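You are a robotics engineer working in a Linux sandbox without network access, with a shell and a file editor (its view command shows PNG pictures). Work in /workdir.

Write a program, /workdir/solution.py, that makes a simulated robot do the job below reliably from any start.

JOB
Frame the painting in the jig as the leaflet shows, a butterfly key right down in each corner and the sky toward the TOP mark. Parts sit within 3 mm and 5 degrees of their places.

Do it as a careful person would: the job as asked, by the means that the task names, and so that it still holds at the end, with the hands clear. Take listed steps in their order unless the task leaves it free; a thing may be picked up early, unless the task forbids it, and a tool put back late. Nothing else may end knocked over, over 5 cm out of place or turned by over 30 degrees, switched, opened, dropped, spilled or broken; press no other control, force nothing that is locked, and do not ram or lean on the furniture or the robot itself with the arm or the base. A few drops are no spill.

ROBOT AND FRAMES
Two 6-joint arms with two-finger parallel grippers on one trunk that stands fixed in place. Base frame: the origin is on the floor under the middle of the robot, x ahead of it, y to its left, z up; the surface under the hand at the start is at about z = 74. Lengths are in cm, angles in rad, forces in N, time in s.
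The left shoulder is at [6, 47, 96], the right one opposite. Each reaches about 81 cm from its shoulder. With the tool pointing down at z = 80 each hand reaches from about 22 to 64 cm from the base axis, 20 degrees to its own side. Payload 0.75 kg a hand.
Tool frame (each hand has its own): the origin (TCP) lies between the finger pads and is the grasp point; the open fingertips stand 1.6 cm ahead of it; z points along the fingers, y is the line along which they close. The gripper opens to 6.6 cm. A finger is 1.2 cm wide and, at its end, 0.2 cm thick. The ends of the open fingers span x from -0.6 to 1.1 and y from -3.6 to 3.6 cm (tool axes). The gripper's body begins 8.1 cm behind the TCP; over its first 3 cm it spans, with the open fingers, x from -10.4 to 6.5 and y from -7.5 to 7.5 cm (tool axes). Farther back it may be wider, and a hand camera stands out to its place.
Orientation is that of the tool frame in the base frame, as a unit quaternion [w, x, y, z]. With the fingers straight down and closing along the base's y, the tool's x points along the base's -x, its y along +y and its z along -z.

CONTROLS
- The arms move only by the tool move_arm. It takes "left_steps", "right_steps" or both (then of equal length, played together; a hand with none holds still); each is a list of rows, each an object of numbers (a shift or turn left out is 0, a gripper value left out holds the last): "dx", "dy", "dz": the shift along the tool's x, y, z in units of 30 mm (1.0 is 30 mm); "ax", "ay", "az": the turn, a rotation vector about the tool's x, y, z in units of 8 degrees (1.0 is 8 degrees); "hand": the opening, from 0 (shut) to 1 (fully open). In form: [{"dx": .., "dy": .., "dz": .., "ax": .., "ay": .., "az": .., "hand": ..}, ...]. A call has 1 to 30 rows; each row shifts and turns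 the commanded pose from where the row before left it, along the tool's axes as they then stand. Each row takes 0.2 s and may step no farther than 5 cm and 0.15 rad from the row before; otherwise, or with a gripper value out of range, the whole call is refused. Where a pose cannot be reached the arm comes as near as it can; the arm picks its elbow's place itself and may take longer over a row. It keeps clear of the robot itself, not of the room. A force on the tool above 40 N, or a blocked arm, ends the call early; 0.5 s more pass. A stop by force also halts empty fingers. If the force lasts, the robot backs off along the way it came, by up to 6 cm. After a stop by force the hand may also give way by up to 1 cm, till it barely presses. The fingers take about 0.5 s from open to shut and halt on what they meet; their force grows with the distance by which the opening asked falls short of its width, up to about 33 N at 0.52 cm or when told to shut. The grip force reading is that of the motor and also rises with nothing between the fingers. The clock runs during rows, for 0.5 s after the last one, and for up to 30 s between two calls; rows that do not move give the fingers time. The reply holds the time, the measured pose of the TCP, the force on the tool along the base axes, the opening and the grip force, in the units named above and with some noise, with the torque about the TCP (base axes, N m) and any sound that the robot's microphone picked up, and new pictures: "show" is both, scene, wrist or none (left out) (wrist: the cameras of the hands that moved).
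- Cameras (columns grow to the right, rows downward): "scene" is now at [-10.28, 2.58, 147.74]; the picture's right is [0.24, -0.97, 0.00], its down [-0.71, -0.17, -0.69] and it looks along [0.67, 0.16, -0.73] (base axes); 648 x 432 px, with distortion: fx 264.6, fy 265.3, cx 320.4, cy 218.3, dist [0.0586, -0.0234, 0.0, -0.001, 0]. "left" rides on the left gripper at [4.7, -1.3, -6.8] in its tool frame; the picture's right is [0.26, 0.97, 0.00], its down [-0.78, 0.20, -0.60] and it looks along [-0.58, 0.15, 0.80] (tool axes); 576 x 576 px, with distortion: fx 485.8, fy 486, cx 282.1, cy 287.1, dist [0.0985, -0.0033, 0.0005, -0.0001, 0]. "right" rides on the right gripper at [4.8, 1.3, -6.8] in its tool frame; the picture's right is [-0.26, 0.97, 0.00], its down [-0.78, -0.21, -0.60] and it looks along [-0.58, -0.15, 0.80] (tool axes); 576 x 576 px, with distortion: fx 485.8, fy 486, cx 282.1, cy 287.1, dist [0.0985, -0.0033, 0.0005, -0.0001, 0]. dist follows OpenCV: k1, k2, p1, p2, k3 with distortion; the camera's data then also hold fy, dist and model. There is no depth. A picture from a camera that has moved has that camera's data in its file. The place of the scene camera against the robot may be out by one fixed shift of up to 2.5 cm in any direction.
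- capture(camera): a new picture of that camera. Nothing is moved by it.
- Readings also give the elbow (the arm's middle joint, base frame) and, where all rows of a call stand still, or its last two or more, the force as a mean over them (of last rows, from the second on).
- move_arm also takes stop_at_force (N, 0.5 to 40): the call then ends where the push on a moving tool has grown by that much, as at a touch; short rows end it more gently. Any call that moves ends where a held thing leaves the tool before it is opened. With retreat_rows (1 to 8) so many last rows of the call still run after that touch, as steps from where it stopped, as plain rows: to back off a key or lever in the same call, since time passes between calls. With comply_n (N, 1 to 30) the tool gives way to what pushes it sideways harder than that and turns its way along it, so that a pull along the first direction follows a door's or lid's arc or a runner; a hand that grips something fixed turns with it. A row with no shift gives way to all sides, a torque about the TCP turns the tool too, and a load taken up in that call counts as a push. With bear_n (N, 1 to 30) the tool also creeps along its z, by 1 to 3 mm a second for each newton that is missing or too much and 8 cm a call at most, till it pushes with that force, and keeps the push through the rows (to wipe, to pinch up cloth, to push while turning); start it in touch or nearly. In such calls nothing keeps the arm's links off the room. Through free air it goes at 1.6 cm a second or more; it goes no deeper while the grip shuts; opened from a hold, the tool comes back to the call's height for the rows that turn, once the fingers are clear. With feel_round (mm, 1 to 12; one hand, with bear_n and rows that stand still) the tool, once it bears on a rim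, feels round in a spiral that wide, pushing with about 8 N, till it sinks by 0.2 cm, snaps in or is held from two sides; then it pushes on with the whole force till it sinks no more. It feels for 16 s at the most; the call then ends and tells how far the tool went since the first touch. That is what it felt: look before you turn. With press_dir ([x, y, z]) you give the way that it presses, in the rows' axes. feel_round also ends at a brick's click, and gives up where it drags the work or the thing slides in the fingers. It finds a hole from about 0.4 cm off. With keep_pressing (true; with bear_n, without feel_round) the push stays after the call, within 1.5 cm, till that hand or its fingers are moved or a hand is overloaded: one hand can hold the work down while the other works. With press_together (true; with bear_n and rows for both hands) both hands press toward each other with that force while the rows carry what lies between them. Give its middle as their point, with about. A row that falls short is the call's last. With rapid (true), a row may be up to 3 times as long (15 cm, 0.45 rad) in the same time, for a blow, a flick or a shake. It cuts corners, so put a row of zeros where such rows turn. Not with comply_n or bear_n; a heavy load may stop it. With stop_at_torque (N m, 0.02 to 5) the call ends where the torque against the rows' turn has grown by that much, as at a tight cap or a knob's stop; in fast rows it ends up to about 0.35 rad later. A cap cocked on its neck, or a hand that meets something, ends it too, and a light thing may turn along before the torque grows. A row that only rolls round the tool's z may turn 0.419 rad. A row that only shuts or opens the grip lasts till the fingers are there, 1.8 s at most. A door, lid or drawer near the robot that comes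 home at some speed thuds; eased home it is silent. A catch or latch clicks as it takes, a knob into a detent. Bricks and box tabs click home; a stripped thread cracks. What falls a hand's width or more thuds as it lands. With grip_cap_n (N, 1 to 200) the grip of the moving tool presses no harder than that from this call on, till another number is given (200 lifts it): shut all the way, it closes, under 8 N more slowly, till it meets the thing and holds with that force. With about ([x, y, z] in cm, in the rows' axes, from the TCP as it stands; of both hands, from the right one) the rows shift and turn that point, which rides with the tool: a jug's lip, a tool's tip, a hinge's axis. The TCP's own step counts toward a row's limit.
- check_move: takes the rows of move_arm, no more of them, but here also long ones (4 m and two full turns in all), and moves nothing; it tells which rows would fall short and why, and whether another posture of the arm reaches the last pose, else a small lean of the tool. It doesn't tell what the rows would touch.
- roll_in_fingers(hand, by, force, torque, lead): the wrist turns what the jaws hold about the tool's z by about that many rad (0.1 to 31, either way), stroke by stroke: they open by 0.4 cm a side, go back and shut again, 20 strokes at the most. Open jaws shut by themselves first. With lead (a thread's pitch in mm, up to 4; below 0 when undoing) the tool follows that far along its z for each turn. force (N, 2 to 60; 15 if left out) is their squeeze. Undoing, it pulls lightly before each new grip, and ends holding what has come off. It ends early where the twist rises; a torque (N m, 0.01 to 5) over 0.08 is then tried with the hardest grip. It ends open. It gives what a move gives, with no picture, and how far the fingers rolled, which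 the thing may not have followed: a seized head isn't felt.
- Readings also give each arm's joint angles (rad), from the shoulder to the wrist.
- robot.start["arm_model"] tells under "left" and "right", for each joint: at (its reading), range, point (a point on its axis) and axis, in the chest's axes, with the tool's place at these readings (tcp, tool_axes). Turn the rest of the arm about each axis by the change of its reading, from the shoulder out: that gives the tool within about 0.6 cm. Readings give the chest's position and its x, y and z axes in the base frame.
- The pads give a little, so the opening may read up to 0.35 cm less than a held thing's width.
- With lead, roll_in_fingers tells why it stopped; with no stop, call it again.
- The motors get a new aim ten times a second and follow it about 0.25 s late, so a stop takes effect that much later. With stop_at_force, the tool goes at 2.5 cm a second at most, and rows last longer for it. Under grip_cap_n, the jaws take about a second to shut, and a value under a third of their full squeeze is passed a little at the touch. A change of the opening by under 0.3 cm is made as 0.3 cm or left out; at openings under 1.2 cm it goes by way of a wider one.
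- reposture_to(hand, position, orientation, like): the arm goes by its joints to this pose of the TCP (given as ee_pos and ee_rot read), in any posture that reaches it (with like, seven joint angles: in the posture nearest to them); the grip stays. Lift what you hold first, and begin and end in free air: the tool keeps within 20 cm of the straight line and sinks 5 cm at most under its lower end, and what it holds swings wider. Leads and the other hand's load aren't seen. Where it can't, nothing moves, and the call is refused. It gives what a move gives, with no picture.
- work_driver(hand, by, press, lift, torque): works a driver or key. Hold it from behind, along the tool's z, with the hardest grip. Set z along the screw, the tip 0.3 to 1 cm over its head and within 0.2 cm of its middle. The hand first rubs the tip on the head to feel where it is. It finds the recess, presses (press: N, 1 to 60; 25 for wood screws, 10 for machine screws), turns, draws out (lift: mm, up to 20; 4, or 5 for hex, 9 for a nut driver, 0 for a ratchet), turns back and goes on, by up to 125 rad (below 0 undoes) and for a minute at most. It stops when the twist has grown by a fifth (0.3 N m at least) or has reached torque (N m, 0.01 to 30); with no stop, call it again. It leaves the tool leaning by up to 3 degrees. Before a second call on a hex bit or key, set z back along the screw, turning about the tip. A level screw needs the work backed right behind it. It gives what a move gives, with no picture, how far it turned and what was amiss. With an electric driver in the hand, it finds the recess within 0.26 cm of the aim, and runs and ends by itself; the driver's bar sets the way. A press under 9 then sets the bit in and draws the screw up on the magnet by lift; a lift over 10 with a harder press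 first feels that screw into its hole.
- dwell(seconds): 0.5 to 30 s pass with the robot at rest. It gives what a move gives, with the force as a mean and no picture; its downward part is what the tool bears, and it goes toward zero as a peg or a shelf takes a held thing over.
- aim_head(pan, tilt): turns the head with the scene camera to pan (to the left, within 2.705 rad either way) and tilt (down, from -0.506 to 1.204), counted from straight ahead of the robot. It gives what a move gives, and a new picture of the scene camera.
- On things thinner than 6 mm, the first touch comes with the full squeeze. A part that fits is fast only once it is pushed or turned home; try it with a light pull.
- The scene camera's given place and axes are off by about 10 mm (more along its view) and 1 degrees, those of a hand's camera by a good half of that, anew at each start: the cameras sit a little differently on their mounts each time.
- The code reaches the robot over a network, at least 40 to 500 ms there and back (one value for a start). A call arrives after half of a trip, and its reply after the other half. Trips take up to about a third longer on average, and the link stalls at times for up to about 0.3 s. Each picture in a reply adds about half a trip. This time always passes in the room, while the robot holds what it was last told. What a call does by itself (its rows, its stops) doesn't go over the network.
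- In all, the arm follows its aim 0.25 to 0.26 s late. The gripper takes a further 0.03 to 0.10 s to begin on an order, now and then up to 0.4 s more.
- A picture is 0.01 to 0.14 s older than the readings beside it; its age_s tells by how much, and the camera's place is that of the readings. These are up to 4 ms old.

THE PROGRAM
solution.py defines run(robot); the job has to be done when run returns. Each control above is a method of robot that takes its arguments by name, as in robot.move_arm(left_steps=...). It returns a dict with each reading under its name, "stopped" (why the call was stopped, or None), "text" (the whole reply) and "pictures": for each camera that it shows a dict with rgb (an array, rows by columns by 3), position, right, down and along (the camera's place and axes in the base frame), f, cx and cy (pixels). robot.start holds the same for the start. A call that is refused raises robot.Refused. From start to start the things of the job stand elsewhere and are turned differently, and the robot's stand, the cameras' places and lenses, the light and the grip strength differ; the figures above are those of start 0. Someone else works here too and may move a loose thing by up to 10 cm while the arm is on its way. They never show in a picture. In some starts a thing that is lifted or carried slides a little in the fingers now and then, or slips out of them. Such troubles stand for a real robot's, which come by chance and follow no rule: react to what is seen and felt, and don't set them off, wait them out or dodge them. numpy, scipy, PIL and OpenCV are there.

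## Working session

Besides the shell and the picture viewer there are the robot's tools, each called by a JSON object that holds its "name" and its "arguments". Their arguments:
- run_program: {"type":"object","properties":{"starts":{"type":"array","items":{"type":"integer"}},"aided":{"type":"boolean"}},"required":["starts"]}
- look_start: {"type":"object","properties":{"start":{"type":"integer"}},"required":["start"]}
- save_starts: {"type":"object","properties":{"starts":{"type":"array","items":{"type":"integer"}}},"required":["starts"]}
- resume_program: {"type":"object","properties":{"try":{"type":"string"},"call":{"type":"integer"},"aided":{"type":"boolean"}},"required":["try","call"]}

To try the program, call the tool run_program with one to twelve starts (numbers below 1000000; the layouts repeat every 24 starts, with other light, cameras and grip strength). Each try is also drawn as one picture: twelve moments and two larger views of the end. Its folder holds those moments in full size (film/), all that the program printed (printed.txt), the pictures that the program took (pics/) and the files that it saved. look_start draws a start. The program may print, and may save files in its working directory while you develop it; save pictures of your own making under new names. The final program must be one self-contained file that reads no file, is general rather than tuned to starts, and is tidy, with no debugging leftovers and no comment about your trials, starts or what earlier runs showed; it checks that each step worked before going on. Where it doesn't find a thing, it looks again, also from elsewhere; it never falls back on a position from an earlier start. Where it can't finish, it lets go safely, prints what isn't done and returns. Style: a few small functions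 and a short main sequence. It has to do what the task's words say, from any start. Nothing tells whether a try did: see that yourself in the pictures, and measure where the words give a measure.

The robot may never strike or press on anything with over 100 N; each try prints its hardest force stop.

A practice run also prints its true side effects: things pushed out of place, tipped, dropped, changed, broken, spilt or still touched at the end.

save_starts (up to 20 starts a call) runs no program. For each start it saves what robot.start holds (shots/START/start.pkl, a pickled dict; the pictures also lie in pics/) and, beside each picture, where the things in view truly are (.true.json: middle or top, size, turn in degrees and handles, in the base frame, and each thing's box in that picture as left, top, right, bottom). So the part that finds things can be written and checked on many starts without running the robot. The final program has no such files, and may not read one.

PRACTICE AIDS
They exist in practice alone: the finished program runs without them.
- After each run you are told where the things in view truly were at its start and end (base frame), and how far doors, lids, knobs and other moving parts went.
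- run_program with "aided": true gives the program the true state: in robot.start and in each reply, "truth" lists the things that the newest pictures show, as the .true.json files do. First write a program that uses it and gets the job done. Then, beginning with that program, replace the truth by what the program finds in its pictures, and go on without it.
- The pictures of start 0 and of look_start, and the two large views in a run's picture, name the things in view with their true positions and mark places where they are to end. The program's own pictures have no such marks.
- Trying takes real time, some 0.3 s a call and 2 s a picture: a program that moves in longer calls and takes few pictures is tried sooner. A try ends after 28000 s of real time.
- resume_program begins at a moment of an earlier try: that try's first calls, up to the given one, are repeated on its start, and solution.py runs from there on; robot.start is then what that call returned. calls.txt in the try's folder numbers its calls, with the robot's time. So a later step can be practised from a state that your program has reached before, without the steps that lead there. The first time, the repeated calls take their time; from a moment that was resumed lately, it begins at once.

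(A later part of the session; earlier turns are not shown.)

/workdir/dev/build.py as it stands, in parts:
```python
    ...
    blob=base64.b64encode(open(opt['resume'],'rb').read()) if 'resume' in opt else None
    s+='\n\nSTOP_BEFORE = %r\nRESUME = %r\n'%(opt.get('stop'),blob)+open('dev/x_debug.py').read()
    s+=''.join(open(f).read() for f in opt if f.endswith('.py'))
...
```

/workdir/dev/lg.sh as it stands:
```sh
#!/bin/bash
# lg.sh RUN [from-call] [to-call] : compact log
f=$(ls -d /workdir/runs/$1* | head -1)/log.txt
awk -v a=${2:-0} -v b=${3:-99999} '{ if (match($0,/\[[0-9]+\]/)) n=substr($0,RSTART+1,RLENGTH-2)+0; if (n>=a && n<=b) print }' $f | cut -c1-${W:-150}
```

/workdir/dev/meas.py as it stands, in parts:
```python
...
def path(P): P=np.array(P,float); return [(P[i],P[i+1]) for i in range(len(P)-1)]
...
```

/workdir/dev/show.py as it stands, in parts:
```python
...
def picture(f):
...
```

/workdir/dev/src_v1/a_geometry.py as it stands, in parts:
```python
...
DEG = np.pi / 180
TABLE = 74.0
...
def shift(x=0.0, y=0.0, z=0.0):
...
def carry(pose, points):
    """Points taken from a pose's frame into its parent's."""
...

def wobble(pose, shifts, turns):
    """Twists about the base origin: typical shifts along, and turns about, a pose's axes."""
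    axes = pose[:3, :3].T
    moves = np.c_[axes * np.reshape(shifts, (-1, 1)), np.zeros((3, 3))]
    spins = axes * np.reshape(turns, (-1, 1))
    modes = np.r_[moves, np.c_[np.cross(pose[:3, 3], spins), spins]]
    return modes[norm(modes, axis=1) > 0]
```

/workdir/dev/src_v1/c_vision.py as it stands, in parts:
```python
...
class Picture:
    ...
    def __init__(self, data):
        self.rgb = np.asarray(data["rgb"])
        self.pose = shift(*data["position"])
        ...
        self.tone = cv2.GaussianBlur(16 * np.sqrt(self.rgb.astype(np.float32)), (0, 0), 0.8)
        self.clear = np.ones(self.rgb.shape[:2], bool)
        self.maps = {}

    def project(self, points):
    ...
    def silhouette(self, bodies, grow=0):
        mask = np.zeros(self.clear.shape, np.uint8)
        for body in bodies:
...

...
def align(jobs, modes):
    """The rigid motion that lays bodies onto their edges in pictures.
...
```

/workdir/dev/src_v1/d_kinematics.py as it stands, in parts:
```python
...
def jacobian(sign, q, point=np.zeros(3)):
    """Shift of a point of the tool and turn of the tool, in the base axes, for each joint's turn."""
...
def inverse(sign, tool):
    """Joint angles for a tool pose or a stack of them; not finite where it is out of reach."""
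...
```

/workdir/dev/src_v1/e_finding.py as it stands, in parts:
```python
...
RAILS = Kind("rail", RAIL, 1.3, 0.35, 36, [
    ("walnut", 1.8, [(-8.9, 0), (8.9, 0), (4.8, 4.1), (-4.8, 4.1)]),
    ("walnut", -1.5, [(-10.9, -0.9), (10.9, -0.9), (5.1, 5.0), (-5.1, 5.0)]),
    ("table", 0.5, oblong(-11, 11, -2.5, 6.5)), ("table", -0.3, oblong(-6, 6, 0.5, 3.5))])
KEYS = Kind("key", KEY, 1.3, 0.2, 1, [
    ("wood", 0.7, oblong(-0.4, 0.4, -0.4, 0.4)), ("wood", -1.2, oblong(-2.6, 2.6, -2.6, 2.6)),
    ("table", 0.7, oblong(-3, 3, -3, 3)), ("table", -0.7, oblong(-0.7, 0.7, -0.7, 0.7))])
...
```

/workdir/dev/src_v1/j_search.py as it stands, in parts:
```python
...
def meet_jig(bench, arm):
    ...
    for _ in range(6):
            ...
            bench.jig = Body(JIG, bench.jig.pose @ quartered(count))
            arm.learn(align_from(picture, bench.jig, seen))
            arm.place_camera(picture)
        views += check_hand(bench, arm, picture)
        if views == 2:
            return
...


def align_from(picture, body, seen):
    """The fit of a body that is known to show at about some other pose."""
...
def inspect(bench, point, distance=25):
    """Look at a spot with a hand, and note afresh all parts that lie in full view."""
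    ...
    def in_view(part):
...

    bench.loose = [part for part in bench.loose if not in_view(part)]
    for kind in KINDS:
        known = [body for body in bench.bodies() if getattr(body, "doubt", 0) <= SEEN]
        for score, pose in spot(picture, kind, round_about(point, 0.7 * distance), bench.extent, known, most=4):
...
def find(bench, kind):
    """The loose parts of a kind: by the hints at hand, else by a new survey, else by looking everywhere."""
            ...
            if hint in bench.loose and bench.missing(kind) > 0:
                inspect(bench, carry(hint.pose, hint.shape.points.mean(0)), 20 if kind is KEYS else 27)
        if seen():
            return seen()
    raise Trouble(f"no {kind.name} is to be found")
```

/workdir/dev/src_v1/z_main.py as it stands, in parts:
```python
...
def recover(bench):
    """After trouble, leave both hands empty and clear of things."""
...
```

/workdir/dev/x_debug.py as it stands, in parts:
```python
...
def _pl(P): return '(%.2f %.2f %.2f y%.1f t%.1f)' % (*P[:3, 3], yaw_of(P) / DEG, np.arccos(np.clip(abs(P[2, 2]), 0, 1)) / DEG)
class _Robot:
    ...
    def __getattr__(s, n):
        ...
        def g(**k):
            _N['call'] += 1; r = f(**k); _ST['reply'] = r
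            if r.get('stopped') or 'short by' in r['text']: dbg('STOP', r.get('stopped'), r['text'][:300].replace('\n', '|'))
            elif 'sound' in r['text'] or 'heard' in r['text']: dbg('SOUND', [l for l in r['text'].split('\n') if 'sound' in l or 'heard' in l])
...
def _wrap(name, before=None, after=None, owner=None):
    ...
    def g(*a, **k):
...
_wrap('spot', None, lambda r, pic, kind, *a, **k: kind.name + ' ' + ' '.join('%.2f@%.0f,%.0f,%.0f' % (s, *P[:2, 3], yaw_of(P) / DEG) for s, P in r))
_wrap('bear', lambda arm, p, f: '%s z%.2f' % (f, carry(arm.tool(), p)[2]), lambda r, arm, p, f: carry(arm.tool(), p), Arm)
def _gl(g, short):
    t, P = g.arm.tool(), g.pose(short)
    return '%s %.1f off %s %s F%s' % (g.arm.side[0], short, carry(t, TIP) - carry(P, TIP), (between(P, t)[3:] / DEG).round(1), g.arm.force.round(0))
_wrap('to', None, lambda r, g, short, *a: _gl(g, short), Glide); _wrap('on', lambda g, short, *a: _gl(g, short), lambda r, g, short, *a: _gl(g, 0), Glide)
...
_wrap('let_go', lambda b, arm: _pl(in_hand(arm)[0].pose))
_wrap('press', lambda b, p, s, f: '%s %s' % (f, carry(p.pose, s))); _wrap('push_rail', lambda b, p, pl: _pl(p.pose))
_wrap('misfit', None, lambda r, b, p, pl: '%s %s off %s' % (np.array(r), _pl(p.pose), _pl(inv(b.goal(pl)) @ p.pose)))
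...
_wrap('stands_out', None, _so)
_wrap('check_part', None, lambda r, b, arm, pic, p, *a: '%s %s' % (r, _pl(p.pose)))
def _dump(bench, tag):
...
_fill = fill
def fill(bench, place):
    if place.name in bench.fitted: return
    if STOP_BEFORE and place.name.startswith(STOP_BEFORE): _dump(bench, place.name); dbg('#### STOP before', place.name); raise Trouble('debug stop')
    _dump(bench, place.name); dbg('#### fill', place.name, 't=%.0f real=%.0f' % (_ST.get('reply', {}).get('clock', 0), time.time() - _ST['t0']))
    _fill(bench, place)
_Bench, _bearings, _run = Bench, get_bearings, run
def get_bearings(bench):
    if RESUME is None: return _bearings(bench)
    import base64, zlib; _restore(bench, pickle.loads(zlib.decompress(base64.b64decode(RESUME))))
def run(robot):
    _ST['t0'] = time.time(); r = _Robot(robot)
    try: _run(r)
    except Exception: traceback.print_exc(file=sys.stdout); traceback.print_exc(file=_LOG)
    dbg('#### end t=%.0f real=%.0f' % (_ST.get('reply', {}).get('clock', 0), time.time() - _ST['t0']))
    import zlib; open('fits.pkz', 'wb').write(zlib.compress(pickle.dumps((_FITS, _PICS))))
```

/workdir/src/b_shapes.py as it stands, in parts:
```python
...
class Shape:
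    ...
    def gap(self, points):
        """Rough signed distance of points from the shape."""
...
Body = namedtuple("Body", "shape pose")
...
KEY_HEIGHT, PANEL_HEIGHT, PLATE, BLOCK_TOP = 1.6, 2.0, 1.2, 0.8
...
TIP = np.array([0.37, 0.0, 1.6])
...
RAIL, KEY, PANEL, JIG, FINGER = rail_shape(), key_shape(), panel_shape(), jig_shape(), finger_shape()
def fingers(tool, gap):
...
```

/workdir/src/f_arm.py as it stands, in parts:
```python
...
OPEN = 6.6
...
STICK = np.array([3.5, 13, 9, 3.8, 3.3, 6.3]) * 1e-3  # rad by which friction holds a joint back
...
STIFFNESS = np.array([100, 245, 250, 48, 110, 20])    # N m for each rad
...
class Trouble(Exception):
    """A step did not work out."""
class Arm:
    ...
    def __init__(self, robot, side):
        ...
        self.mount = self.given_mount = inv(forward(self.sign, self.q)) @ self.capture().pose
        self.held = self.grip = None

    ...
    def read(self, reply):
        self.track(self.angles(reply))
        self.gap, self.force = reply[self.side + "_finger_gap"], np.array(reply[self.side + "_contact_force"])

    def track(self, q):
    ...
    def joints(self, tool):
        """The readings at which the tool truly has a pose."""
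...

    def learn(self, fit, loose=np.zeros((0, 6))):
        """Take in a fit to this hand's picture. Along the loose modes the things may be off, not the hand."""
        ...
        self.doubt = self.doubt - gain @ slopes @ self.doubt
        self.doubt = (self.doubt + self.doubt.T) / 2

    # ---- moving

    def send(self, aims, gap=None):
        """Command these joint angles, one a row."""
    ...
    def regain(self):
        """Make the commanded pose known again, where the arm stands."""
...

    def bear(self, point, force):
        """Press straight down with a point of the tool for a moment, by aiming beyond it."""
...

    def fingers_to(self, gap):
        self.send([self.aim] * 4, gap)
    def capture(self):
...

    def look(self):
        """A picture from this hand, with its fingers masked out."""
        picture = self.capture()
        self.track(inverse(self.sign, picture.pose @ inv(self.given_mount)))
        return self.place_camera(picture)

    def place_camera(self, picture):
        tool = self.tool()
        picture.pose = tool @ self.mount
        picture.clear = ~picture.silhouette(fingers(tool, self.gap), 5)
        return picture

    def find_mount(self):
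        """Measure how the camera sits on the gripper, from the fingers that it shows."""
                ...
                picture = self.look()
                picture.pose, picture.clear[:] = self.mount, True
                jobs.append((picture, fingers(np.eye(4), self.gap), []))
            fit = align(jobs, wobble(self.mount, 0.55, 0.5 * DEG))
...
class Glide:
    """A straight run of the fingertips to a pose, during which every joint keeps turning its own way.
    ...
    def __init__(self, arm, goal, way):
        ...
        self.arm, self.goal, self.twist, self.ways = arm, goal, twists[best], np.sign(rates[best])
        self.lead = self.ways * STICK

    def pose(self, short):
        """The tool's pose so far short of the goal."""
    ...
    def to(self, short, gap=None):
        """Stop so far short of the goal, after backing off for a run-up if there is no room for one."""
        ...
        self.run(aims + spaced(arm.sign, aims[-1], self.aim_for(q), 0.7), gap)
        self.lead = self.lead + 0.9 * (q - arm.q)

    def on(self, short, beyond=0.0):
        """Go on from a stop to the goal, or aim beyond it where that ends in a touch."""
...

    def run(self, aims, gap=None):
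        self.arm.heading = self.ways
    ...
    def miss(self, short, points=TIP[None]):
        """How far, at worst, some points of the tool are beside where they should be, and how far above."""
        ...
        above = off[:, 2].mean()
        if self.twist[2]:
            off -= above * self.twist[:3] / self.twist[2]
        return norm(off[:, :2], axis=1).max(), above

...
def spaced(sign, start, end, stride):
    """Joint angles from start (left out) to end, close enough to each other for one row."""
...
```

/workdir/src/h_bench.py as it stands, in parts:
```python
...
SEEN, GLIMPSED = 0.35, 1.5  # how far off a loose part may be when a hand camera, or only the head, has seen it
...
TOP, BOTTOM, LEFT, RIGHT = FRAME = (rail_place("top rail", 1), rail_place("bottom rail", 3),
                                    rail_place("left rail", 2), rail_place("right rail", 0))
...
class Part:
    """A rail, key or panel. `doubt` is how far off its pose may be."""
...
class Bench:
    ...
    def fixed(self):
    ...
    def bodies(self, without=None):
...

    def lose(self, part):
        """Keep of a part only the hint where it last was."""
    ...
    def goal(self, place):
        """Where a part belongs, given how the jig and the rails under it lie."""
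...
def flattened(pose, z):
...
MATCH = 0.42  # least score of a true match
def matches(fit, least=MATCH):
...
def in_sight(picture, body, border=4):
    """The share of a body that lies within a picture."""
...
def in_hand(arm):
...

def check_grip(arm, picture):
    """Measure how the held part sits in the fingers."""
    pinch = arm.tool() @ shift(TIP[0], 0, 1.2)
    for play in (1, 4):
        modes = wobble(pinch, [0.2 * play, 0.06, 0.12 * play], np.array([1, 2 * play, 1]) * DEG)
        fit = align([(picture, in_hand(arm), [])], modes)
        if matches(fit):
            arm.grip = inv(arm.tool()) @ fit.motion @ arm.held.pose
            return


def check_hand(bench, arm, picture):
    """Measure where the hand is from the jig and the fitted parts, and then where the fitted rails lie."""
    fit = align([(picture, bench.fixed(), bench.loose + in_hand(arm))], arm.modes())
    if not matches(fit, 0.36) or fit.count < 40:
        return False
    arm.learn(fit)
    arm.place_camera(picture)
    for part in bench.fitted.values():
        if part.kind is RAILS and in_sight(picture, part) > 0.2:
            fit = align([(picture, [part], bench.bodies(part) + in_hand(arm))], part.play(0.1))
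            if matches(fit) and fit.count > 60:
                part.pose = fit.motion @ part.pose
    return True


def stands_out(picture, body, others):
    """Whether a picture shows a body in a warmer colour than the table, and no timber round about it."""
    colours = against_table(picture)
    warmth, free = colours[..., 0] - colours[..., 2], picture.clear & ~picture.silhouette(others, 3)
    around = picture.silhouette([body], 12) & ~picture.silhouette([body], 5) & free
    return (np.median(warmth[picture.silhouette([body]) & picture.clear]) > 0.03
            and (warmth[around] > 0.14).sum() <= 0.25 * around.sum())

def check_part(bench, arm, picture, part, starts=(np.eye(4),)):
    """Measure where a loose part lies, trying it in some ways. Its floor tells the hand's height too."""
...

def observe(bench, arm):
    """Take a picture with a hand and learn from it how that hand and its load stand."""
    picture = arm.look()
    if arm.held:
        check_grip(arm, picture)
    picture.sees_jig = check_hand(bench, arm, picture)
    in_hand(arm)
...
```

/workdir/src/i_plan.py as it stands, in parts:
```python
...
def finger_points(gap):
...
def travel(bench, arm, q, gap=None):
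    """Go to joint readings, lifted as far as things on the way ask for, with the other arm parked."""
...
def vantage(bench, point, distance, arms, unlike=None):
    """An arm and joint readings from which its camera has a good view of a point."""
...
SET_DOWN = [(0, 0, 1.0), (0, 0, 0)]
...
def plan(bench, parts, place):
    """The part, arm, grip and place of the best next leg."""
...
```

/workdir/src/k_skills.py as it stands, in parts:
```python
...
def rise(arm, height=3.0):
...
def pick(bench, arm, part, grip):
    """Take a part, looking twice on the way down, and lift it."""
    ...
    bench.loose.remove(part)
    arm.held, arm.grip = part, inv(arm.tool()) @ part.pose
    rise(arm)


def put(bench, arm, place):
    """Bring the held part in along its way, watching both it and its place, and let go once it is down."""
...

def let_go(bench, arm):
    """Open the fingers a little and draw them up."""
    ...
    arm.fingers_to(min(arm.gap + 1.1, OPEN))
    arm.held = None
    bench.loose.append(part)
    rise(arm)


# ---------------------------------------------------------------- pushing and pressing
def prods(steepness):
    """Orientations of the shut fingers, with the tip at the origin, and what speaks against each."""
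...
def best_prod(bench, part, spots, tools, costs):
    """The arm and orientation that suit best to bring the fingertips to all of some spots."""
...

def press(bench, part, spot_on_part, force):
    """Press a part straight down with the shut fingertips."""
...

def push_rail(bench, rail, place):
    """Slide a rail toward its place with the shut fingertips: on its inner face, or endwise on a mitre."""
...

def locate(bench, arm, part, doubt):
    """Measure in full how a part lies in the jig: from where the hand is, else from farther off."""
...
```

```bash
cd /workdir; cp -r src dev/src_v2; python3 - <<'E'
def sub(path, old, new, count=1):
    s=open(path).read(); assert old in s, (path, old[:60]); open(path,'w').write(s.replace(old,new,count))
def between_(path, a, b, new):
    s=open(path).read(); i=s.index(a); j=s.index(b,i) if b else len(s); open(path,'w').write(s[:i]+new+s[j:])

sub('src/c_vision.py','''        self.clear = np.ones(self.rgb.shape[:2], bool)
        self.maps = {}
''','''        self.anchored = False  # whether the jig in it has told the camera's pose
        self.blank([])

    def blank(self, bodies):
        """Leave out the pixels that show these bodies."""
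        self.clear, self.maps = ~self.silhouette(bodies, 5), {}
''')
sub('src/c_vision.py','mask = np.zeros(self.clear.shape, np.uint8)','mask = np.zeros(self.rgb.shape[:2], np.uint8)')

p='src/f_arm.py'
sub(p,'self.held = self.grip = None','self.held = self.grip = self.taken = None')
sub(p,'''        self.gap, self.force = reply[self.side + "_finger_gap"], np.array(reply[self.side + "_contact_force"])''','''        self.gap = reply[self.side + "_finger_gap"]''')
between_(p,'    def bear(','    def fingers_to','''    def pushing(self, point, force):
        """How far to aim beyond a touch so that a point of the tool presses straight down."""
        return -0.01 * force * jacobian(self.sign, self.q, point)[2] / STIFFNESS

    def bear(self, point, force):
        """Press down with a point of the tool for a moment, and tell how low it got."""
        rest, push = self.aim, self.pushing(point, force)
        self.send([rest + share * push for share in (0.15, 0.3, 0.45, 0.6, 0.8, 1, 1, 1)])
        lowest = carry(self.tool(), point)[2]
        self.send([rest + share * push for share in (0.6, 0.2, 0, 0)])
        return lowest

    def feel_down(self):
        """Let the robot feel round for the hole under the held part."""
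        self.read(self.robot.move_arm(**{self.side + "_steps": [{}] * 3}, bear_n=12, feel_round=3,
                                      press_dir=(-self.tool()[2, :3]).tolist(), show="none"))
        self.regain()

''')
sub(p,'picture.clear = ~picture.silhouette(fingers(tool, self.gap), 5)','picture.blank(fingers(tool, self.gap))')
sub(p,'''                picture.pose, picture.clear[:] = self.mount, True
''','''                picture.pose = self.mount
                picture.blank([])
''')
sub(p,'''        self.lead = self.ways * STICK

''','''        self.lead, self.gain = self.ways * STICK, 1.0

''')
sub(p,'''        self.lead = self.lead + 0.9 * (q - arm.q)
''','''        self.lead = self.lead + self.gain * (q - arm.q)
        self.gain = max(0.5, 0.85 * self.gain)
''')
between_(p,'    def on(','    def run(','''    def on(self, short, beyond=0.0, force=0.0):
        """Go on from a stop to the goal, or aim beyond it. With a force, press down on the way."""
        arm = self.arm
        end = self.pose(self.miss(short)[1] / self.twist[2] - beyond)
        step = arm.joints(end) - arm.joints(self.pose(short))
        if force:
            push = arm.pushing(TIP, force)
            self.run([arm.aim + way * step + share * push for way, share in (
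                (0.2, 0), (0.4, 0), (0.45, 0.1), (0.45, 0.2), (0.45, 0.35), (0.45, 0.5), (0.45, 0.7),
                (0.45, 1), (0.45, 1), (0.45, 1), (0.7, 0.7), (1, 0.3), (1, 0))])
        else:
            self.run(spaced(arm.sign, arm.aim, arm.aim + step, 0.25))

''')
sub(p,'''        if self.twist[2]:
            off -= above * self.twist[:3] / self.twist[2]
''','''        off -= above * self.twist[:3] / self.twist[2]
''')

p='src/h_bench.py'
sub(p,'''    def lose(self, part):''','''    def on_jig(self, part):
        """Whether any of a part lies over the jig's plate."""
        points = carry(inv(self.jig.pose) @ part.pose, part.shape.points) * [1, 1, 0] - [0, 0, PLATE / 2]
        return part.pose[2, 3] > TABLE + 0.3 and JIG.gap(points).min() < 0

    def lose(self, part):''')
between_(p,'def check_grip','def check_hand','''def check_grip(arm, picture):
    """Measure how the held part sits in the fingers: about as it was taken, unless it has slid."""
    tool, best = arm.tool(), None
    job = picture, [Body(arm.held.shape, tool @ arm.taken)], fingers(tool, arm.gap)
    picture.blank([])
    for play in (1, 4, 10):
        modes = wobble(tool @ shift(TIP[0], 0, 1.2), [0.1 * play, 0.06, 0.08 * play], np.array([1, 1.5 * play, 1]) * DEG)
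        fit = align([job], modes)
        if matches(fit, best.score + 0.08 if best else MATCH):
            best, arm.grip = fit, inv(tool) @ fit.motion @ job[1][0].pose
            arm.taken = arm.grip if play > 1 else arm.taken
        if fit.score > 0.6:
            break
    arm.place_camera(picture)


''')
sub(p,'''    if not matches(fit, 0.36) or fit.count < 40:
        return False
''','''    picture.anchored = matches(fit, 0.36) and fit.count >= 40
    if not picture.anchored:
        return
''')
sub(p,'''                part.pose = fit.motion @ part.pose
    return True
''','''                part.pose = fit.motion @ part.pose
''')
between_(p,'def check_part','def observe','''def check_in_jig(bench, picture, part, doubt, rise):
    """Measure how a part lies in the jig, where it need not lie flat."""
    fit = align([(picture, [part], bench.bodies(part))], part.play(doubt, rise))
    found = picture.anchored and matches(fit, 0.53 if part.kind is KEYS else MATCH)
    if found:
        part.pose = fit.motion @ part.pose
    return found


def check_part(bench, arm, picture, part, starts=(np.eye(4),)):
    """Measure where a loose part lies, trying it in some ways. The table tells the hand's height too."""
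    def attempt(start):
        guess = Part(part.kind, part.pose @ start, part.doubt)
        modes = np.r_[arm.modes(), guess.play(part.doubt)]
        return align([(picture, [guess], bench.bodies(part))], modes), guess

    if bench.on_jig(part):
        return check_in_jig(bench, picture, part, part.doubt, 0.1)
    fit, guess = max(map(attempt, starts), key=lambda pair: pair[0].score)
    if not matches(fit, 0.5 if part.kind is KEYS else MATCH):
        return False
    if part.kind is KEYS and part.doubt > SEEN and fit.score < 0.6 and not stands_out(
            picture, Body(KEY, fit.motion @ guess.pose), bench.bodies(part)):
        return False
    seen = inv(picture.pose) @ fit.motion @ guess.pose
    arm.learn(fit, guess.play(2 * part.doubt, 0.02))
    part.pose, part.doubt = flattened(arm.place_camera(picture).pose @ seen, TABLE), SEEN
    return True


''')
sub(p,'picture.sees_jig = check_hand(bench, arm, picture)','check_hand(bench, arm, picture)')

p='src/j_search.py'
sub(p,'''        views += check_hand(bench, arm, picture)
''','''        check_hand(bench, arm, picture)
        views += picture.anchored
''')
sub(p,'''    bench.loose = [part for part in bench.loose if not in_view(part)]
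''','''    bench.loose = [part for part in bench.loose if not in_view(part)
                   or part.doubt <= SEEN and check_part(bench, arm, picture, part)]
''')
sub(p,'''                inspect(bench, carry(hint.pose, hint.shape.points.mean(0)), 20 if kind is KEYS else 27)
''','''                bench.loose.remove(hint)
                inspect(bench, carry(hint.pose, hint.shape.points.mean(0)), 20 if kind is KEYS else 27)
''')
sub(p,'''        if seen():
            return seen()
''','''        if seen():
            return [part for part in seen() if bench.on_jig(part)] or seen()
''')

p='src/k_skills.py'
sub(p,'''    arm.held, arm.grip = part, inv(arm.tool()) @ part.pose
''','''    arm.held = part
    arm.grip = arm.taken = inv(arm.tool()) @ part.pose
''')
between_(p,'def put(','def let_go','''def line_up(bench, arm, glide, hover, slack):
    """Bring the held part to the start of its last stretch, until a picture shows it right there."""
    corners = np.concatenate(arm.held.shape.solids)
    for attempt in range(12):
        glide.to(hover)
        if glide.miss(hover, carry(arm.grip, corners))[0] < 1.5 * slack + 0.01 * attempt:
            observe(bench, arm)
        beside, above = glide.miss(hover, carry(arm.grip, corners))
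        if beside < slack + 0.01 * attempt and -0.15 < above < 0.3:
            return
    raise Trouble(f"the {arm.held.kind.name} cannot be lined up")


def put(bench, arm, place):
    """Bring the held part in along its way, watching both it and its place, and let go once it is down."""
    first, last = np.array(place.way)
    observe(bench, arm)
    glide = Glide(arm, lambda: bench.goal(place) @ shift(*last) @ inv(arm.grip),
                  bench.goal(place)[:3, :3] @ (last - first))
    hover, tight = norm(last - first), place.kind is KEYS and place.way is not SET_DOWN
    slack = 0.5 if place.way is SET_DOWN else 0.13 if place.kind is RAILS else 0.07
    travel(bench, arm, arm.joints(glide.pose(hover + 3.3)))
    observe(bench, arm)
    glide.to(hover + 1.2)
    observe(bench, arm)
    for attempt in range(6):
        line_up(bench, arm, glide, hover, slack)
        glide.on(hover, 0.15 * (last[2] == 0), 15 * tight)
        if tight and attempt % 2 and glide.miss(0)[1] > 0.25:
            arm.feel_down()
        if glide.miss(0)[1] < 0.25:
            return let_go(bench, arm)
    raise Trouble(f"the {place.kind.name} does not go in")


''')
sub(p,'''    arm.held = None
    bench.loose.append(part)
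''','''    arm.held = None
    if not bench.on_jig(part):
        part.pose = flattened(part.pose, TABLE)
    bench.loose.append(part)
''')
between_(p,'def press(','def push_rail','''def press(bench, part, top, force):
    """Press a point of a part straight down with the shut fingertips. Tells the arm and how low they got."""
    arm, tool = best_prod(bench, part, [top + (0, 0, 4), top + (0, 0, 0.1)], *prods(2))
    corners = carry(tool, finger_points(0))
    lowest = corners[corners[:, 2] < 0.08].mean(0)
    glide = Glide(arm, lambda: shift(*top - lowest) @ tool, np.array([0, 0, -1.0]))
    travel(bench, arm, arm.joints(glide.pose(4)), 0)
    observe(bench, arm)
    glide.to(1.8)
    for attempt in range(5):
        glide.to(0.5)
        if glide.miss(0.5)[0] < 0.15 + 0.02 * attempt:
            break
    glide.on(0.5, 0.2)
    height = arm.bear(carry(inv(tool), lowest), force)
    rise(arm)
    return arm, height


''')
between_(p,'def locate(',None,'''def locate(bench, arm, part, doubt, rise):
    """Measure how a part lies in the jig: from where the hand is, else from farther off."""
    for distance in (None, 16, 24):
        if distance:
            arm, q = vantage(bench, carry(part.pose, part.shape.points.mean(0)), distance, bench.arms, arm.q)
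            travel(bench, arm, q, OPEN)
        elif arm.gap < OPEN - 0.3:
            arm.fingers_to(OPEN)
        if check_in_jig(bench, observe(bench, arm), part, doubt, rise):
            return
    bench.lose(part)
    raise Trouble(f"the {part.kind.name} is not where it was put")


def misfit(bench, part, place):
    """How far a part's worst corner is beside its place, and how far above it."""
    corners = np.concatenate(part.shape.solids)
    off = carry(part.pose, corners) - carry(bench.goal(place), corners)
    return norm(off[:, :2], axis=1).max(), off[:, 2].max()


def seat_key(bench, arm, key, place):
    """Press a key until the fingertips feel its top as low as it can be, and see that it is there."""
    for force in (18, 26, 33):
        top = carry(bench.goal(place), (0, 0, KEY_HEIGHT))
        arm, height = press(bench, key, top + (0, 0, 0.2), force)
        key.pose = shift(z=max(height - top[2], 0)) @ bench.goal(place)
        if height - top[2] < 0.17:
            break
    locate(bench, arm, key, 0.08, 0.04)
    return -0.25 < height - top[2] < 0.2 and misfit(bench, key, place)[0] < 0.3


def seat_flat(bench, arm, part, place):
    """Push or press a rail or a panel until it is seen to lie flat in its place."""
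    pressed, doubt = 0, 0.2
    for _ in range(6):
        locate(bench, arm, part, doubt, 0.3)
        beside, above = misfit(bench, part, place)
        if above < (0.3 if part.kind is RAILS else 0.17):
            part.pose = flattened(part.pose, bench.goal(place)[2, 3])
            if beside < 0.24 or place.name not in (TOP.name, BOTTOM.name):
                return beside < 0.26
            arm, doubt = push_rail(bench, part, place), 0.5
            part.pose = bench.goal(place)
        elif beside < 0.45 and pressed < 2:
            pressed += 1
            top = np.array([0, 1.5 * (part.kind is RAILS), part.shape.points[:, 2].max()])
            arm, _ = press(bench, part, carry(part.pose, top), 8 + 6 * pressed)
        else:
            break
    return False


''')
p='src/z_main.py'
between_(p,'def fill(','def run','''def fill(bench, place):
    """Get a part to one place and see that it sits right, trying anew after any trouble."""
    for _ in range(12):
        try:
            recover(bench)
            part, arm, grip, way = plan(bench, find(bench, place.kind), place)
            pick(bench, arm, part, grip)
            put(bench, arm, way)
            if way.name != place.name:
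                continue
            if not (seat_key if part.kind is KEYS else seat_flat)(bench, arm, part, place):
                raise Trouble("it does not sit right")
            bench.loose.remove(part)
            bench.fitted[place.name] = part
            return
        except Trouble as trouble:
            print(f"{place.name}: {trouble}")
    raise Trouble(f"the {place.name} could not be fitted")


''')
p='dev/x_debug.py'
sub(p,"_wrap('bear', lambda arm, p, f: '%s z%.2f' % (f, carry(arm.tool(), p)[2]), lambda r, arm, p, f: carry(arm.tool(), p), Arm)","_wrap('bear', lambda arm, p, f: '%s %s' % (f, carry(arm.tool(), p)), lambda r, arm, p, f: '%.2f %s' % (r, carry(arm.tool(), p)), Arm); _wrap('feel_down', lambda arm: '', None, Arm)")
sub(p,"g.arm.force.round(0))","np.round(_ST['reply'].get(g.arm.side + '_contact_force', 0)))")
sub(p,"_wrap('press', lambda b, p, s, f: '%s %s' % (f, carry(p.pose, s)))","_wrap('press', lambda b, p, s, f: '%s %s' % (f, s))")
sub(p,"_ST['reply'] = r\n","_ST['reply'] = r if 'clock' in r else _ST.get('reply', {})\n")
sub(p,"_wrap('check_part', None,","""def _lu(r, bench, arm, *a):
    tr = [(t['centre'], t['yaw'], t['tilt']) for t in (_ST.get('truth') or []) if norm(np.array(t['centre']) - carry(arm.tool(), TIP)) < 6 and t['name'][-3:] == arm.held.kind.name[-3:]]
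    return '%s truth %s' % (_pl(in_hand(arm)[0].pose), tr)
_wrap('line_up', None, _lu)
_wrap('check_part', None,""")
E
sed -n '/def misfit/,/def seat_key/p' src/k_skills.py >/dev/null; python3 dev/build.py resume=runs/014_start12/state_275.pkz
```

```text
(no output)
```

{"name": "resume_program", "arguments": {"try": "014_start12", "call": 275, "aided": true}}

```text
start 12: the program ran to its end; ended at 504 s after 46 calls; force stops 0; side effects: none; picture: runs/023_start12/film.png
truly, at the start (base frame, cm): walnut rail middle [30.1, 24.8, 74.9], turned 8.0 degrees; butterfly key middle [57.7, -1.5, 74.8], turned 54.0 degrees; walnut rail middle [29.5, 35.1, 74.9], turned 14.0 degrees; butterfly key middle [48.6, -18.4, 74.8], turned -110.0 degrees; walnut rail middle [36.3, 47.3, 74.9], turned 5.0 degrees; butterfly key middle [52.7, -7.0, 74.8], turned 71.0 degrees; walnut rail middle [49.0, 31.3, 74.9], turned -124.0 degrees; butterfly key middle [51.7, -26.0, 74.8], turned 60.0 degrees; barn panel middle [32.5, -25.0, 75.0], turned -44.0 degrees; spruce panel middle [34.6, -12.6, 75.0], turned -102.0 degrees; floor slat middle [30.7, 54.3, 74.7], turned -1.0 degrees; floor slat middle [30.7, 60.9, 74.7], turned 1.0 degrees; carrier end middle [46.0, 60.5, 81.5], turned -180.0 degrees; floor slat middle [30.7, 67.5, 74.7], turned 0.0 degrees
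truly, at the end (base frame, cm): walnut rail middle [47.1, 8.1, 76.1], turned 89.0 degrees; butterfly key middle [57.7, -1.5, 74.8], turned 54.0 degrees; walnut rail middle [40.2, 15.0, 76.1], turned -180.0 degrees; butterfly key middle [48.6, -18.4, 74.8], turned -110.0 degrees; walnut rail middle [40.0, 1.2, 76.1], turned 0.0 degrees; butterfly key middle [47.6, 0.5, 76.6], turned 43.0 degrees; walnut rail middle [33.2, 8.2, 76.1], turned -90.0 degrees; butterfly key middle [51.7, -26.0, 74.8], turned 60.0 degrees; barn panel middle [32.5, -25.0, 75.0], turned -44.0 degrees; spruce panel middle [34.6, -12.6, 75.0], turned -102.0 degrees; floor slat middle [30.7, 54.3, 74.7], turned -1.0 degrees; floor slat middle [30.7, 60.9, 74.7], turned 1.0 degrees; carrier end middle [46.0, 60.5, 81.5], turned -180.0 degrees; floor slat middle [30.7, 67.5, 74.7], turned 0.0 degrees; bit holder middle [26.7, 75.5, 74.8], turned 0.0 degrees; handle key middle [28.1, 84.2, 77.3], turned 0.0 degrees
top right key: it does not sit right
top right key: no hand can get at the key
top right key: no hand can get at the key
top right key: no hand can get at the key
top right key: no hand can get at the key
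top right key: no hand can get at the key
top right key: no hand can get at the key
top right key: no hand can get at the key
top right key: no hand can get at the key
top right key: no hand can get at the key
top right key: no hand can get at the key
top right key: no hand can get at the key
Stopped: the top right key could not be fitted
```

```bash
cd /workdir; W=150 dev/lg.sh 023 286 | grep -v "spot\|align R" | head -70
```

```text
  [286] =align JRRRR pic286 s0.00 n0 d[0. 0. 0.] r[0. 0. 0.]
    [286] =align K pic286 s0.69 n122 d[0.06 0.01 0.11] r[0.  0.2 0.3]
  [286] =check_part True (49.44 -18.80 74.00 y70.4 t0.0)
    [286] =align K pic286 s0.27 n116 d[ 1.35  0.55 -0.  ] r[  0.   -0.1 -17.1]
    [286] =align K pic286 s0.21 n112 d[ 0.12  0.77 -0.01] r[ 0.  -0.  -0.5]
    [286] =align K pic286 s0.70 n119 d[0.49 0.22 0.05] r[ 0.1 -0.  -0.2]
    [286] =align K pic286 s0.70 n118 d[0.49 0.22 0.05] r[  0.1  -0.  -30.1]
    [286] =align K pic286 s0.31 n120 d[ 0.62 -0.69 -0.01] r[ 0.1 -0.1 16.3]
    [286] =align K pic286 s0.31 n118 d[ 0.62 -0.69 -0.02] r[  0.1  -0.1 -13.5]
  [286] =check_part True (52.49 -26.38 74.00 y59.8 t0.0)
[286] =inspect b?[ 33.2 -25.2] k?[47.  52.4] k[58.7 -2.1] k[53.5 -7.4] k[ 49.4 -18.8] s?[ 35.2 -13.2] k[ 52.5 -26.4]
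[286] pick right key (53.53 -7.38 74.00 y71.0 t0.0) tilt 20 x 0.1 w 1.0
  [287] =route r q[ 0.6   0.72  1.3   0.29  0.84 -0.75] miss [-2. -5. -2.  4.  6. -3.]
  [288] =align JRRRR pic288 s0.71 n410 d[ 0.19 -0.12  0.05] r[ 0.1 -0.6 -0.2]
    [288] =align K pic288 s0.68 n134 d[ 0.04 -0.14  0.03] r[-0.1 -0.  -0.2]
  [288] =check_part True (53.57 -7.51 74.00 y70.9 t0.0)
  [290] =to r 4.0 off [ 0.07 -0.17 -0.23] [-0.5  0.2 -0.1] F[-4. -4.  1.]
  [291] =align JRRRR pic291 s0.68 n243 d[ 0.06  0.02 -0.06] r[-0.  -0.2 -0.1]
    [291] =align K pic291 s0.75 n168 d[-0.01  0.    0.02] r[-0.2  0.2 -0.1]
  [291] =check_part True (53.56 -7.50 74.00 y70.8 t0.0)
  [293] =to r 1.4 off [0.14 0.05 0.02] [ 0.1 -0.4 -0.2] F[-6. -5.  1.]
  [295] =to r 1.4 off [-0.03 -0.01  0.06] [ 0.1 -0.  -0.1] F[-5. -4.  1.]
  [295] on r 1.4 off [-0.03 -0.01  0.06] [ 0.1 -0.  -0.1] F[-5. -4.  1.]
  [296] =on r 0.0 off [-0.02  0.02  0.01] [0.2 0.1 0.2] F[-6. -5.  2.]
  [297] =fingers_to 0.00 -> 1.01
[298] put top right key (48.79 -0.14 75.80 y44.4 t0.0)
  [299] =align K pic299 s0.65 n165 d[0.03 0.09 0.08] r[-0.2  1.1 -0.6]
  [299] =align JRRRR pic299 s0.75 n333 d[ 0.07  0.09 -0.04] r[ 0.  -0.3 -0.1]
  [300] =route r q[ 0.85  0.89  0.96 -0.01  0.92  0.11] miss [-4. -4.  3.  6. 10. -2.]
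  [301] =align K pic301 s0.63 n164 d[0.07 0.06 0.07] r[ 0.   0.9 -0.7]
  [301] =align JRRRR pic301 s0.60 n803 d[ 0.01  0.16 -0.06] r[ 0.2 -0.3  0.1]
  [303] =to r 2.1 off [ 0.09 -0.1  -0.43] [-0.1  0.1  0.1] F[2. 2. 1.]
  [304] =align K pic304 s0.67 n166 d[0.06 0.07 0.07] r[ 0.4  1.2 -0.7]
  [304] =align JRRRR pic304 s0.55 n679 d[ 0.05 -0.04 -0.04] r[-0.4  0.1 -0.2]
    [305] =to r 0.9 off [-0.01  0.01  0.12] [-0.  -0.1 -0.1] F[1. 0. 2.]
    [306] =align K pic306 s0.69 n166 d[0.05 0.06 0.08] r[ 0.4  1.2 -0.7]
    [306] =align JRRRR pic306 s0.56 n692 d[-0.01 -0.   -0.04] r[-0.2  0.  -0.1]
  [306] =line_up (48.78 -0.14 77.29 y44.5 t0.3) truth [([47.8, 0.4, 78.1], 46.0, 0)]
  [306] on r 0.9 off [ 0.02 -0.03  0.12] [-0.1 -0.1 -0. ] F[1. 0. 2.]
  [307] =on r 0.0 off [-0.09 -0.01 -0.08] [-0.2  0.1 -0.1] F[-2. -3.  4.]
  [307] let_go (48.68 -0.13 76.22 y44.2 t0.2)
    [308] =fingers_to 2.11 -> 2.11
[309] press 18 [48.77 -0.11 77.6 ]
  [310] =route r q[ 0.89  0.97  0.79 -0.14  1.11 -2.67] miss [ 0. -5.  1.  5. -0. -0.]
  [311] =align JRRRR pic311 s0.49 n674 d[ 0.17 -0.01  0.25] r[ 0.2 -0.3  0.1]
  [312] =to r 1.8 off [-0.25  0.06 -0.47] [-0.2  0.   0.4] F[-2.  0.  1.]
  [313] =to r 0.5 off [0.14 0.01 0.25] [ 0.1 -0.1  0.1] F[0. 0. 1.]
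  [313] on r 0.5 off [0.14 0.01 0.25] [ 0.1 -0.1  0.1] F[0. 0. 1.]
  [314] =on r 0.0 off [ 0.15  0.   -0.19] [0.1 0.  0.1] F[1. 2. 2.]
  [314] bear 18 [48.92 -0.11 77.41]
  [316] =bear 77.15 [48.97 -0.08 77.21]
[318] =fingers_to 6.60 -> 6.60
[319] =align JRRRR pic319 s0.52 n1212 d[ 0.09  0.09 -0.  ] r[-0.9 -0.1 -0.1]
[319] =align K pic319 s0.62 n140 d[-0.01  0.03 -0.01] r[-0.  -0.1 -1. ]
[320] =route l q[-0.15 -0.52  2.19  0.    1.47 -0.15] miss [  7. -10.  -5.  -4.  -2.   2.]
[321] =route r q[-0.15 -0.52  2.19  0.    1.47 -0.15] miss [-16.   7.  -2.   2.   3. -13.]
[321] #### end t=503 real=74
```

```bash
cd /workdir; python3 dev/show.py 023 311 319 s=1.6 cols=2 o=J
```

```text
(no output)
```

View /workdir/dev/m.png

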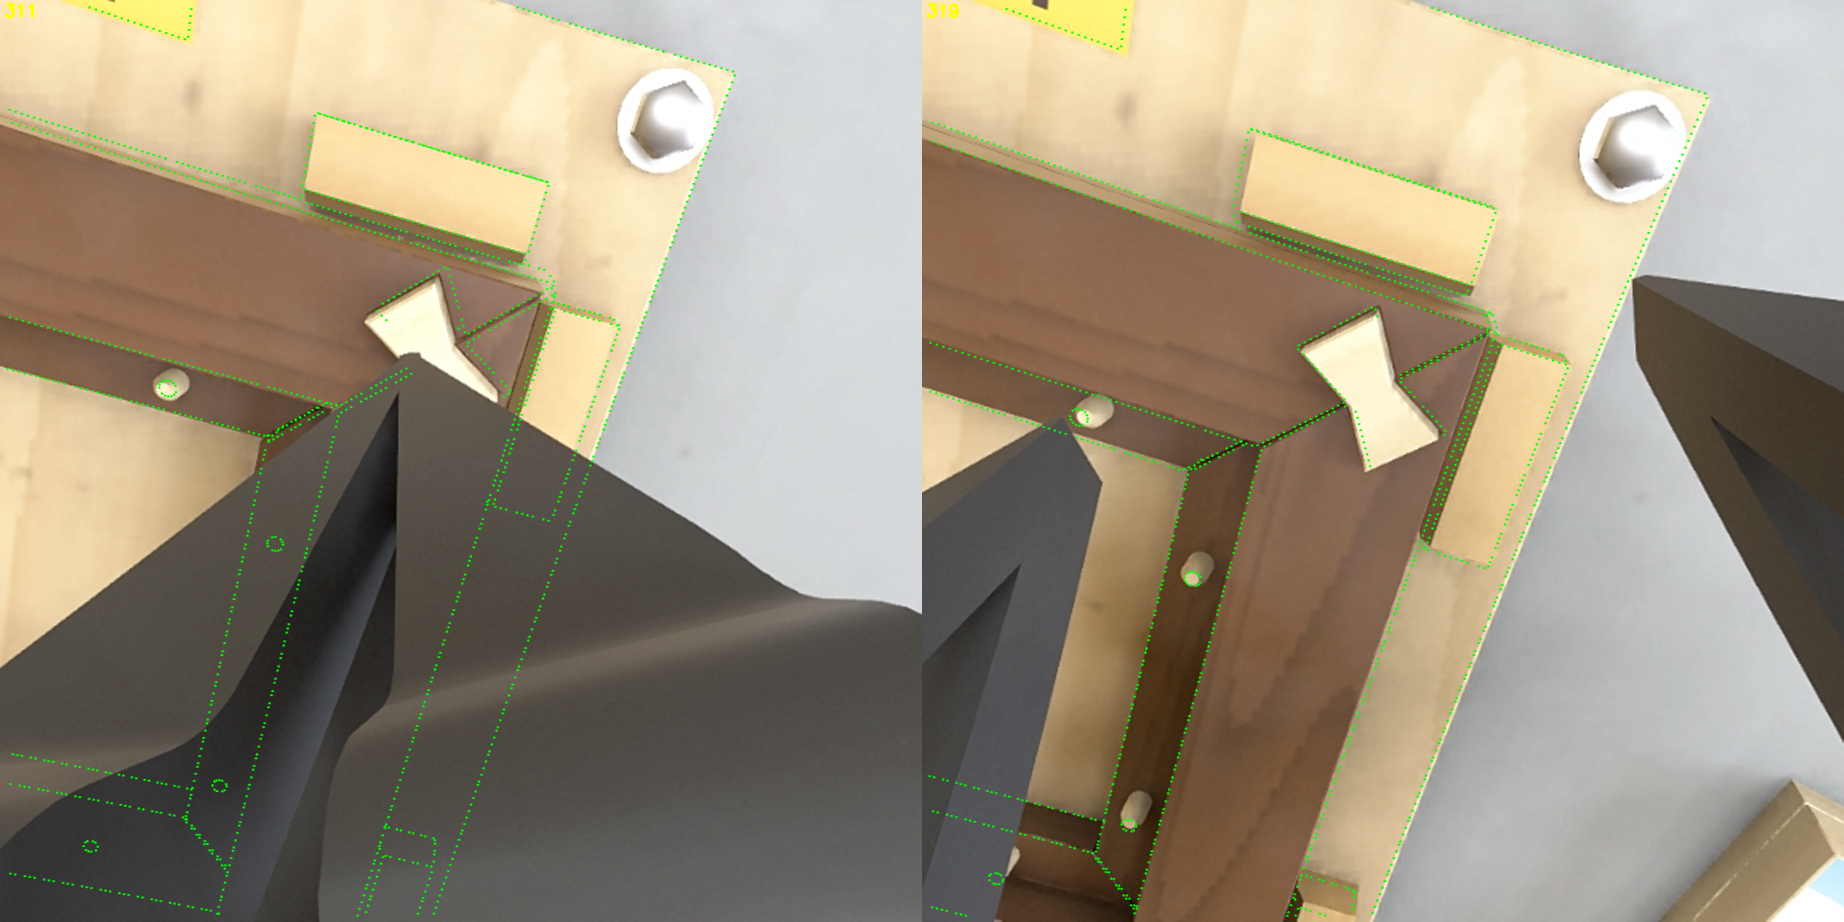

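```bash
cd /workdir; cat > dev/ed.py <<'E'
import os; os.chdir('/workdir')
def sub(path, old, new, count=1):
    s=open(path).read(); assert old in s, (path, old[:70]); open(path,'w').write(s.replace(old,new,count))
def span(path, a, b, new):
    s=open(path).read(); i=s.index(a); j=s.index(b,i+1) if b else len(s); open(path,'w').write(s[:i]+new+s[j:])
A,B,C,D,E_,F,G,H,I,J,K,Z=['src/'+f for f in sorted(os.listdir('src')) if f.endswith('.py')][:12]
X='dev/x_debug.py'
E
python3 - <<'E'
import sys; sys.path.insert(0,'dev')
from ed import *
span(F,'    def look(','    def find_mount','''    def look(self):
        """A picture from this hand."""
        picture = self.capture()
        self.track(inverse(self.sign, picture.pose @ inv(self.given_mount)))
        picture.pose = self.camera()
        return picture

    def camera(self):
        return self.tool() @ self.mount

''')
sub(F,'''                picture.pose = self.mount
                picture.blank([])
''','''                picture.pose = self.mount
''')
sub(F,'def learn(self, fit, loose=np.zeros((0, 6))):','def learn(self, picture, fit, loose=STILL):')
sub(F,'''        self.doubt = (self.doubt + self.doubt.T) / 2
''','''        self.doubt = (self.doubt + self.doubt.T) / 2
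        picture.pose = self.camera()
''')
sub(A,'''def wobble(''','''STILL = np.zeros((0, 6))


def wobble(''')
sub(H,'''    picture.blank([])
''','')
sub(H,'''            break
    arm.place_camera(picture)
''','''            break
''')
span(H,'def check_hand','def stands_out','''def check_hand(bench, arm, picture):
    """Measure where the hand is from the jig and what is in it, and then how the rails have shifted."""
    def fit_alone(body, modes):
        fit = align([(picture, [body], bench.bodies(body) + in_hand(arm))], modes)
        return fit if matches(fit) and fit.count > 60 else None

    fit = align([(picture, bench.fixed(), bench.loose + in_hand(arm))], arm.modes())
    picture.anchored = matches(fit, 0.36) and fit.count >= 40
    if not picture.anchored:
        return
    rails = [part for part in bench.fitted.values() if part.kind is RAILS and in_sight(picture, part) > 0.15]
    arm.learn(picture, fit, wobble(arm.tool(), 0.15, 0.5 * DEG) if rails else STILL)
    for body, play in [(bench.jig, STILL)] * bool(rails) + [(rail, rail.play(0.12)) for rail in rails]:
        if fit := fit_alone(body, np.r_[arm.modes(), play]):
            arm.learn(picture, fit, play)
    for rail in rails:
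        if fit := fit_alone(rail, rail.play(0.12)):
            rail.pose = fit.motion @ rail.pose


''')
sub(H,'''    arm.learn(fit, guess.play(2 * part.doubt, 0.02))
    part.pose, part.doubt = flattened(arm.place_camera(picture).pose @ seen, TABLE), SEEN''','''    arm.learn(picture, fit, guess.play(2 * part.doubt, 0.02))
    part.pose, part.doubt = flattened(picture.pose @ seen, TABLE), SEEN''')
sub(H,'''        check_grip(arm, picture)
    check_hand''','''        check_grip(arm, picture)
    picture.blank(fingers(arm.tool(), arm.gap))
    check_hand''')
sub(J,'''        picture = arm.look()
        if not views:''','''        picture = arm.look()
        picture.blank(fingers(arm.tool(), arm.gap))
        if not views:''')
sub(J,'''            arm.learn(align_from(picture, bench.jig, seen))
            arm.place_camera(picture)
''','''            arm.learn(picture, align_from(picture, bench.jig, seen))
''')
sub(K,'''        if height - top[2] < 0.17:
            break''','''        if abs(height - top[2]) < 0.17:
            break''')
sub(K,'return -0.25 < height','return -0.35 < height')
E
grep -n place_camera src/*.py; python3 --version; python3 dev/build.py resume=runs/014_start12/state_275.pkz
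```

```text
Python 3.13.15
```

{"name": "resume_program", "arguments": {"try": "014_start12", "call": 275, "aided": true}}

```text
start 12: the program ran to its end; ended at 1350 s after 502 calls; force stops 0; side effects: none; picture: runs/024_start12/film.png
truly, at the start (base frame, cm): walnut rail middle [30.1, 24.8, 74.9], turned 8.0 degrees; butterfly key middle [57.7, -1.5, 74.8], turned 54.0 degrees; walnut rail middle [29.5, 35.1, 74.9], turned 14.0 degrees; butterfly key middle [48.6, -18.4, 74.8], turned -110.0 degrees; walnut rail middle [36.3, 47.3, 74.9], turned 5.0 degrees; butterfly key middle [52.7, -7.0, 74.8], turned 71.0 degrees; walnut rail middle [49.0, 31.3, 74.9], turned -124.0 degrees; butterfly key middle [51.7, -26.0, 74.8], turned 60.0 degrees; barn panel middle [32.5, -25.0, 75.0], turned -44.0 degrees; spruce panel middle [34.6, -12.6, 75.0], turned -102.0 degrees; floor slat middle [30.7, 54.3, 74.7], turned -1.0 degrees; floor slat middle [30.7, 60.9, 74.7], turned 1.0 degrees; carrier end middle [46.0, 60.5, 81.5], turned -180.0 degrees; floor slat middle [30.7, 67.5, 74.7], turned 0.0 degrees
truly, at the end (base frame, cm): walnut rail middle [47.2, 8.0, 76.1], turned 90.0 degrees; butterfly key middle [47.8, 15.6, 76.6], turned -44.0 degrees; walnut rail middle [40.2, 14.9, 76.1], turned -180.0 degrees; butterfly key middle [32.7, 0.5, 76.6], turned 137.0 degrees; walnut rail middle [40.3, 1.1, 76.1], turned 0.0 degrees; butterfly key middle [47.9, 0.4, 76.6], turned 47.0 degrees; walnut rail middle [33.3, 8.0, 76.1], turned -90.0 degrees; butterfly key middle [32.7, 15.6, 76.6], turned -135.0 degrees; barn panel middle [40.3, 11.0, 77.0], turned -90.0 degrees; spruce panel middle [40.3, 5.0, 77.0], turned -90.0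 degrees; floor slat middle [30.7, 54.3, 74.7], turned -1.0 degrees; floor slat middle [30.7, 60.9, 74.7], turned 1.0 degrees; carrier end middle [46.0, 60.5, 81.5], turned -180.0 degrees; floor slat middle [30.7, 67.5, 74.7], turned 0.0 degrees; bit holder middle [26.7, 75.5, 74.8], turned 0.0 degrees; handle key middle [28.1, 84.2, 77.3], turned 0.0 degrees
top left key: the key does not go in
bottom left key: the right arm was stopped: out of reach
spruce panel: the right arm was stopped: out of reach
```

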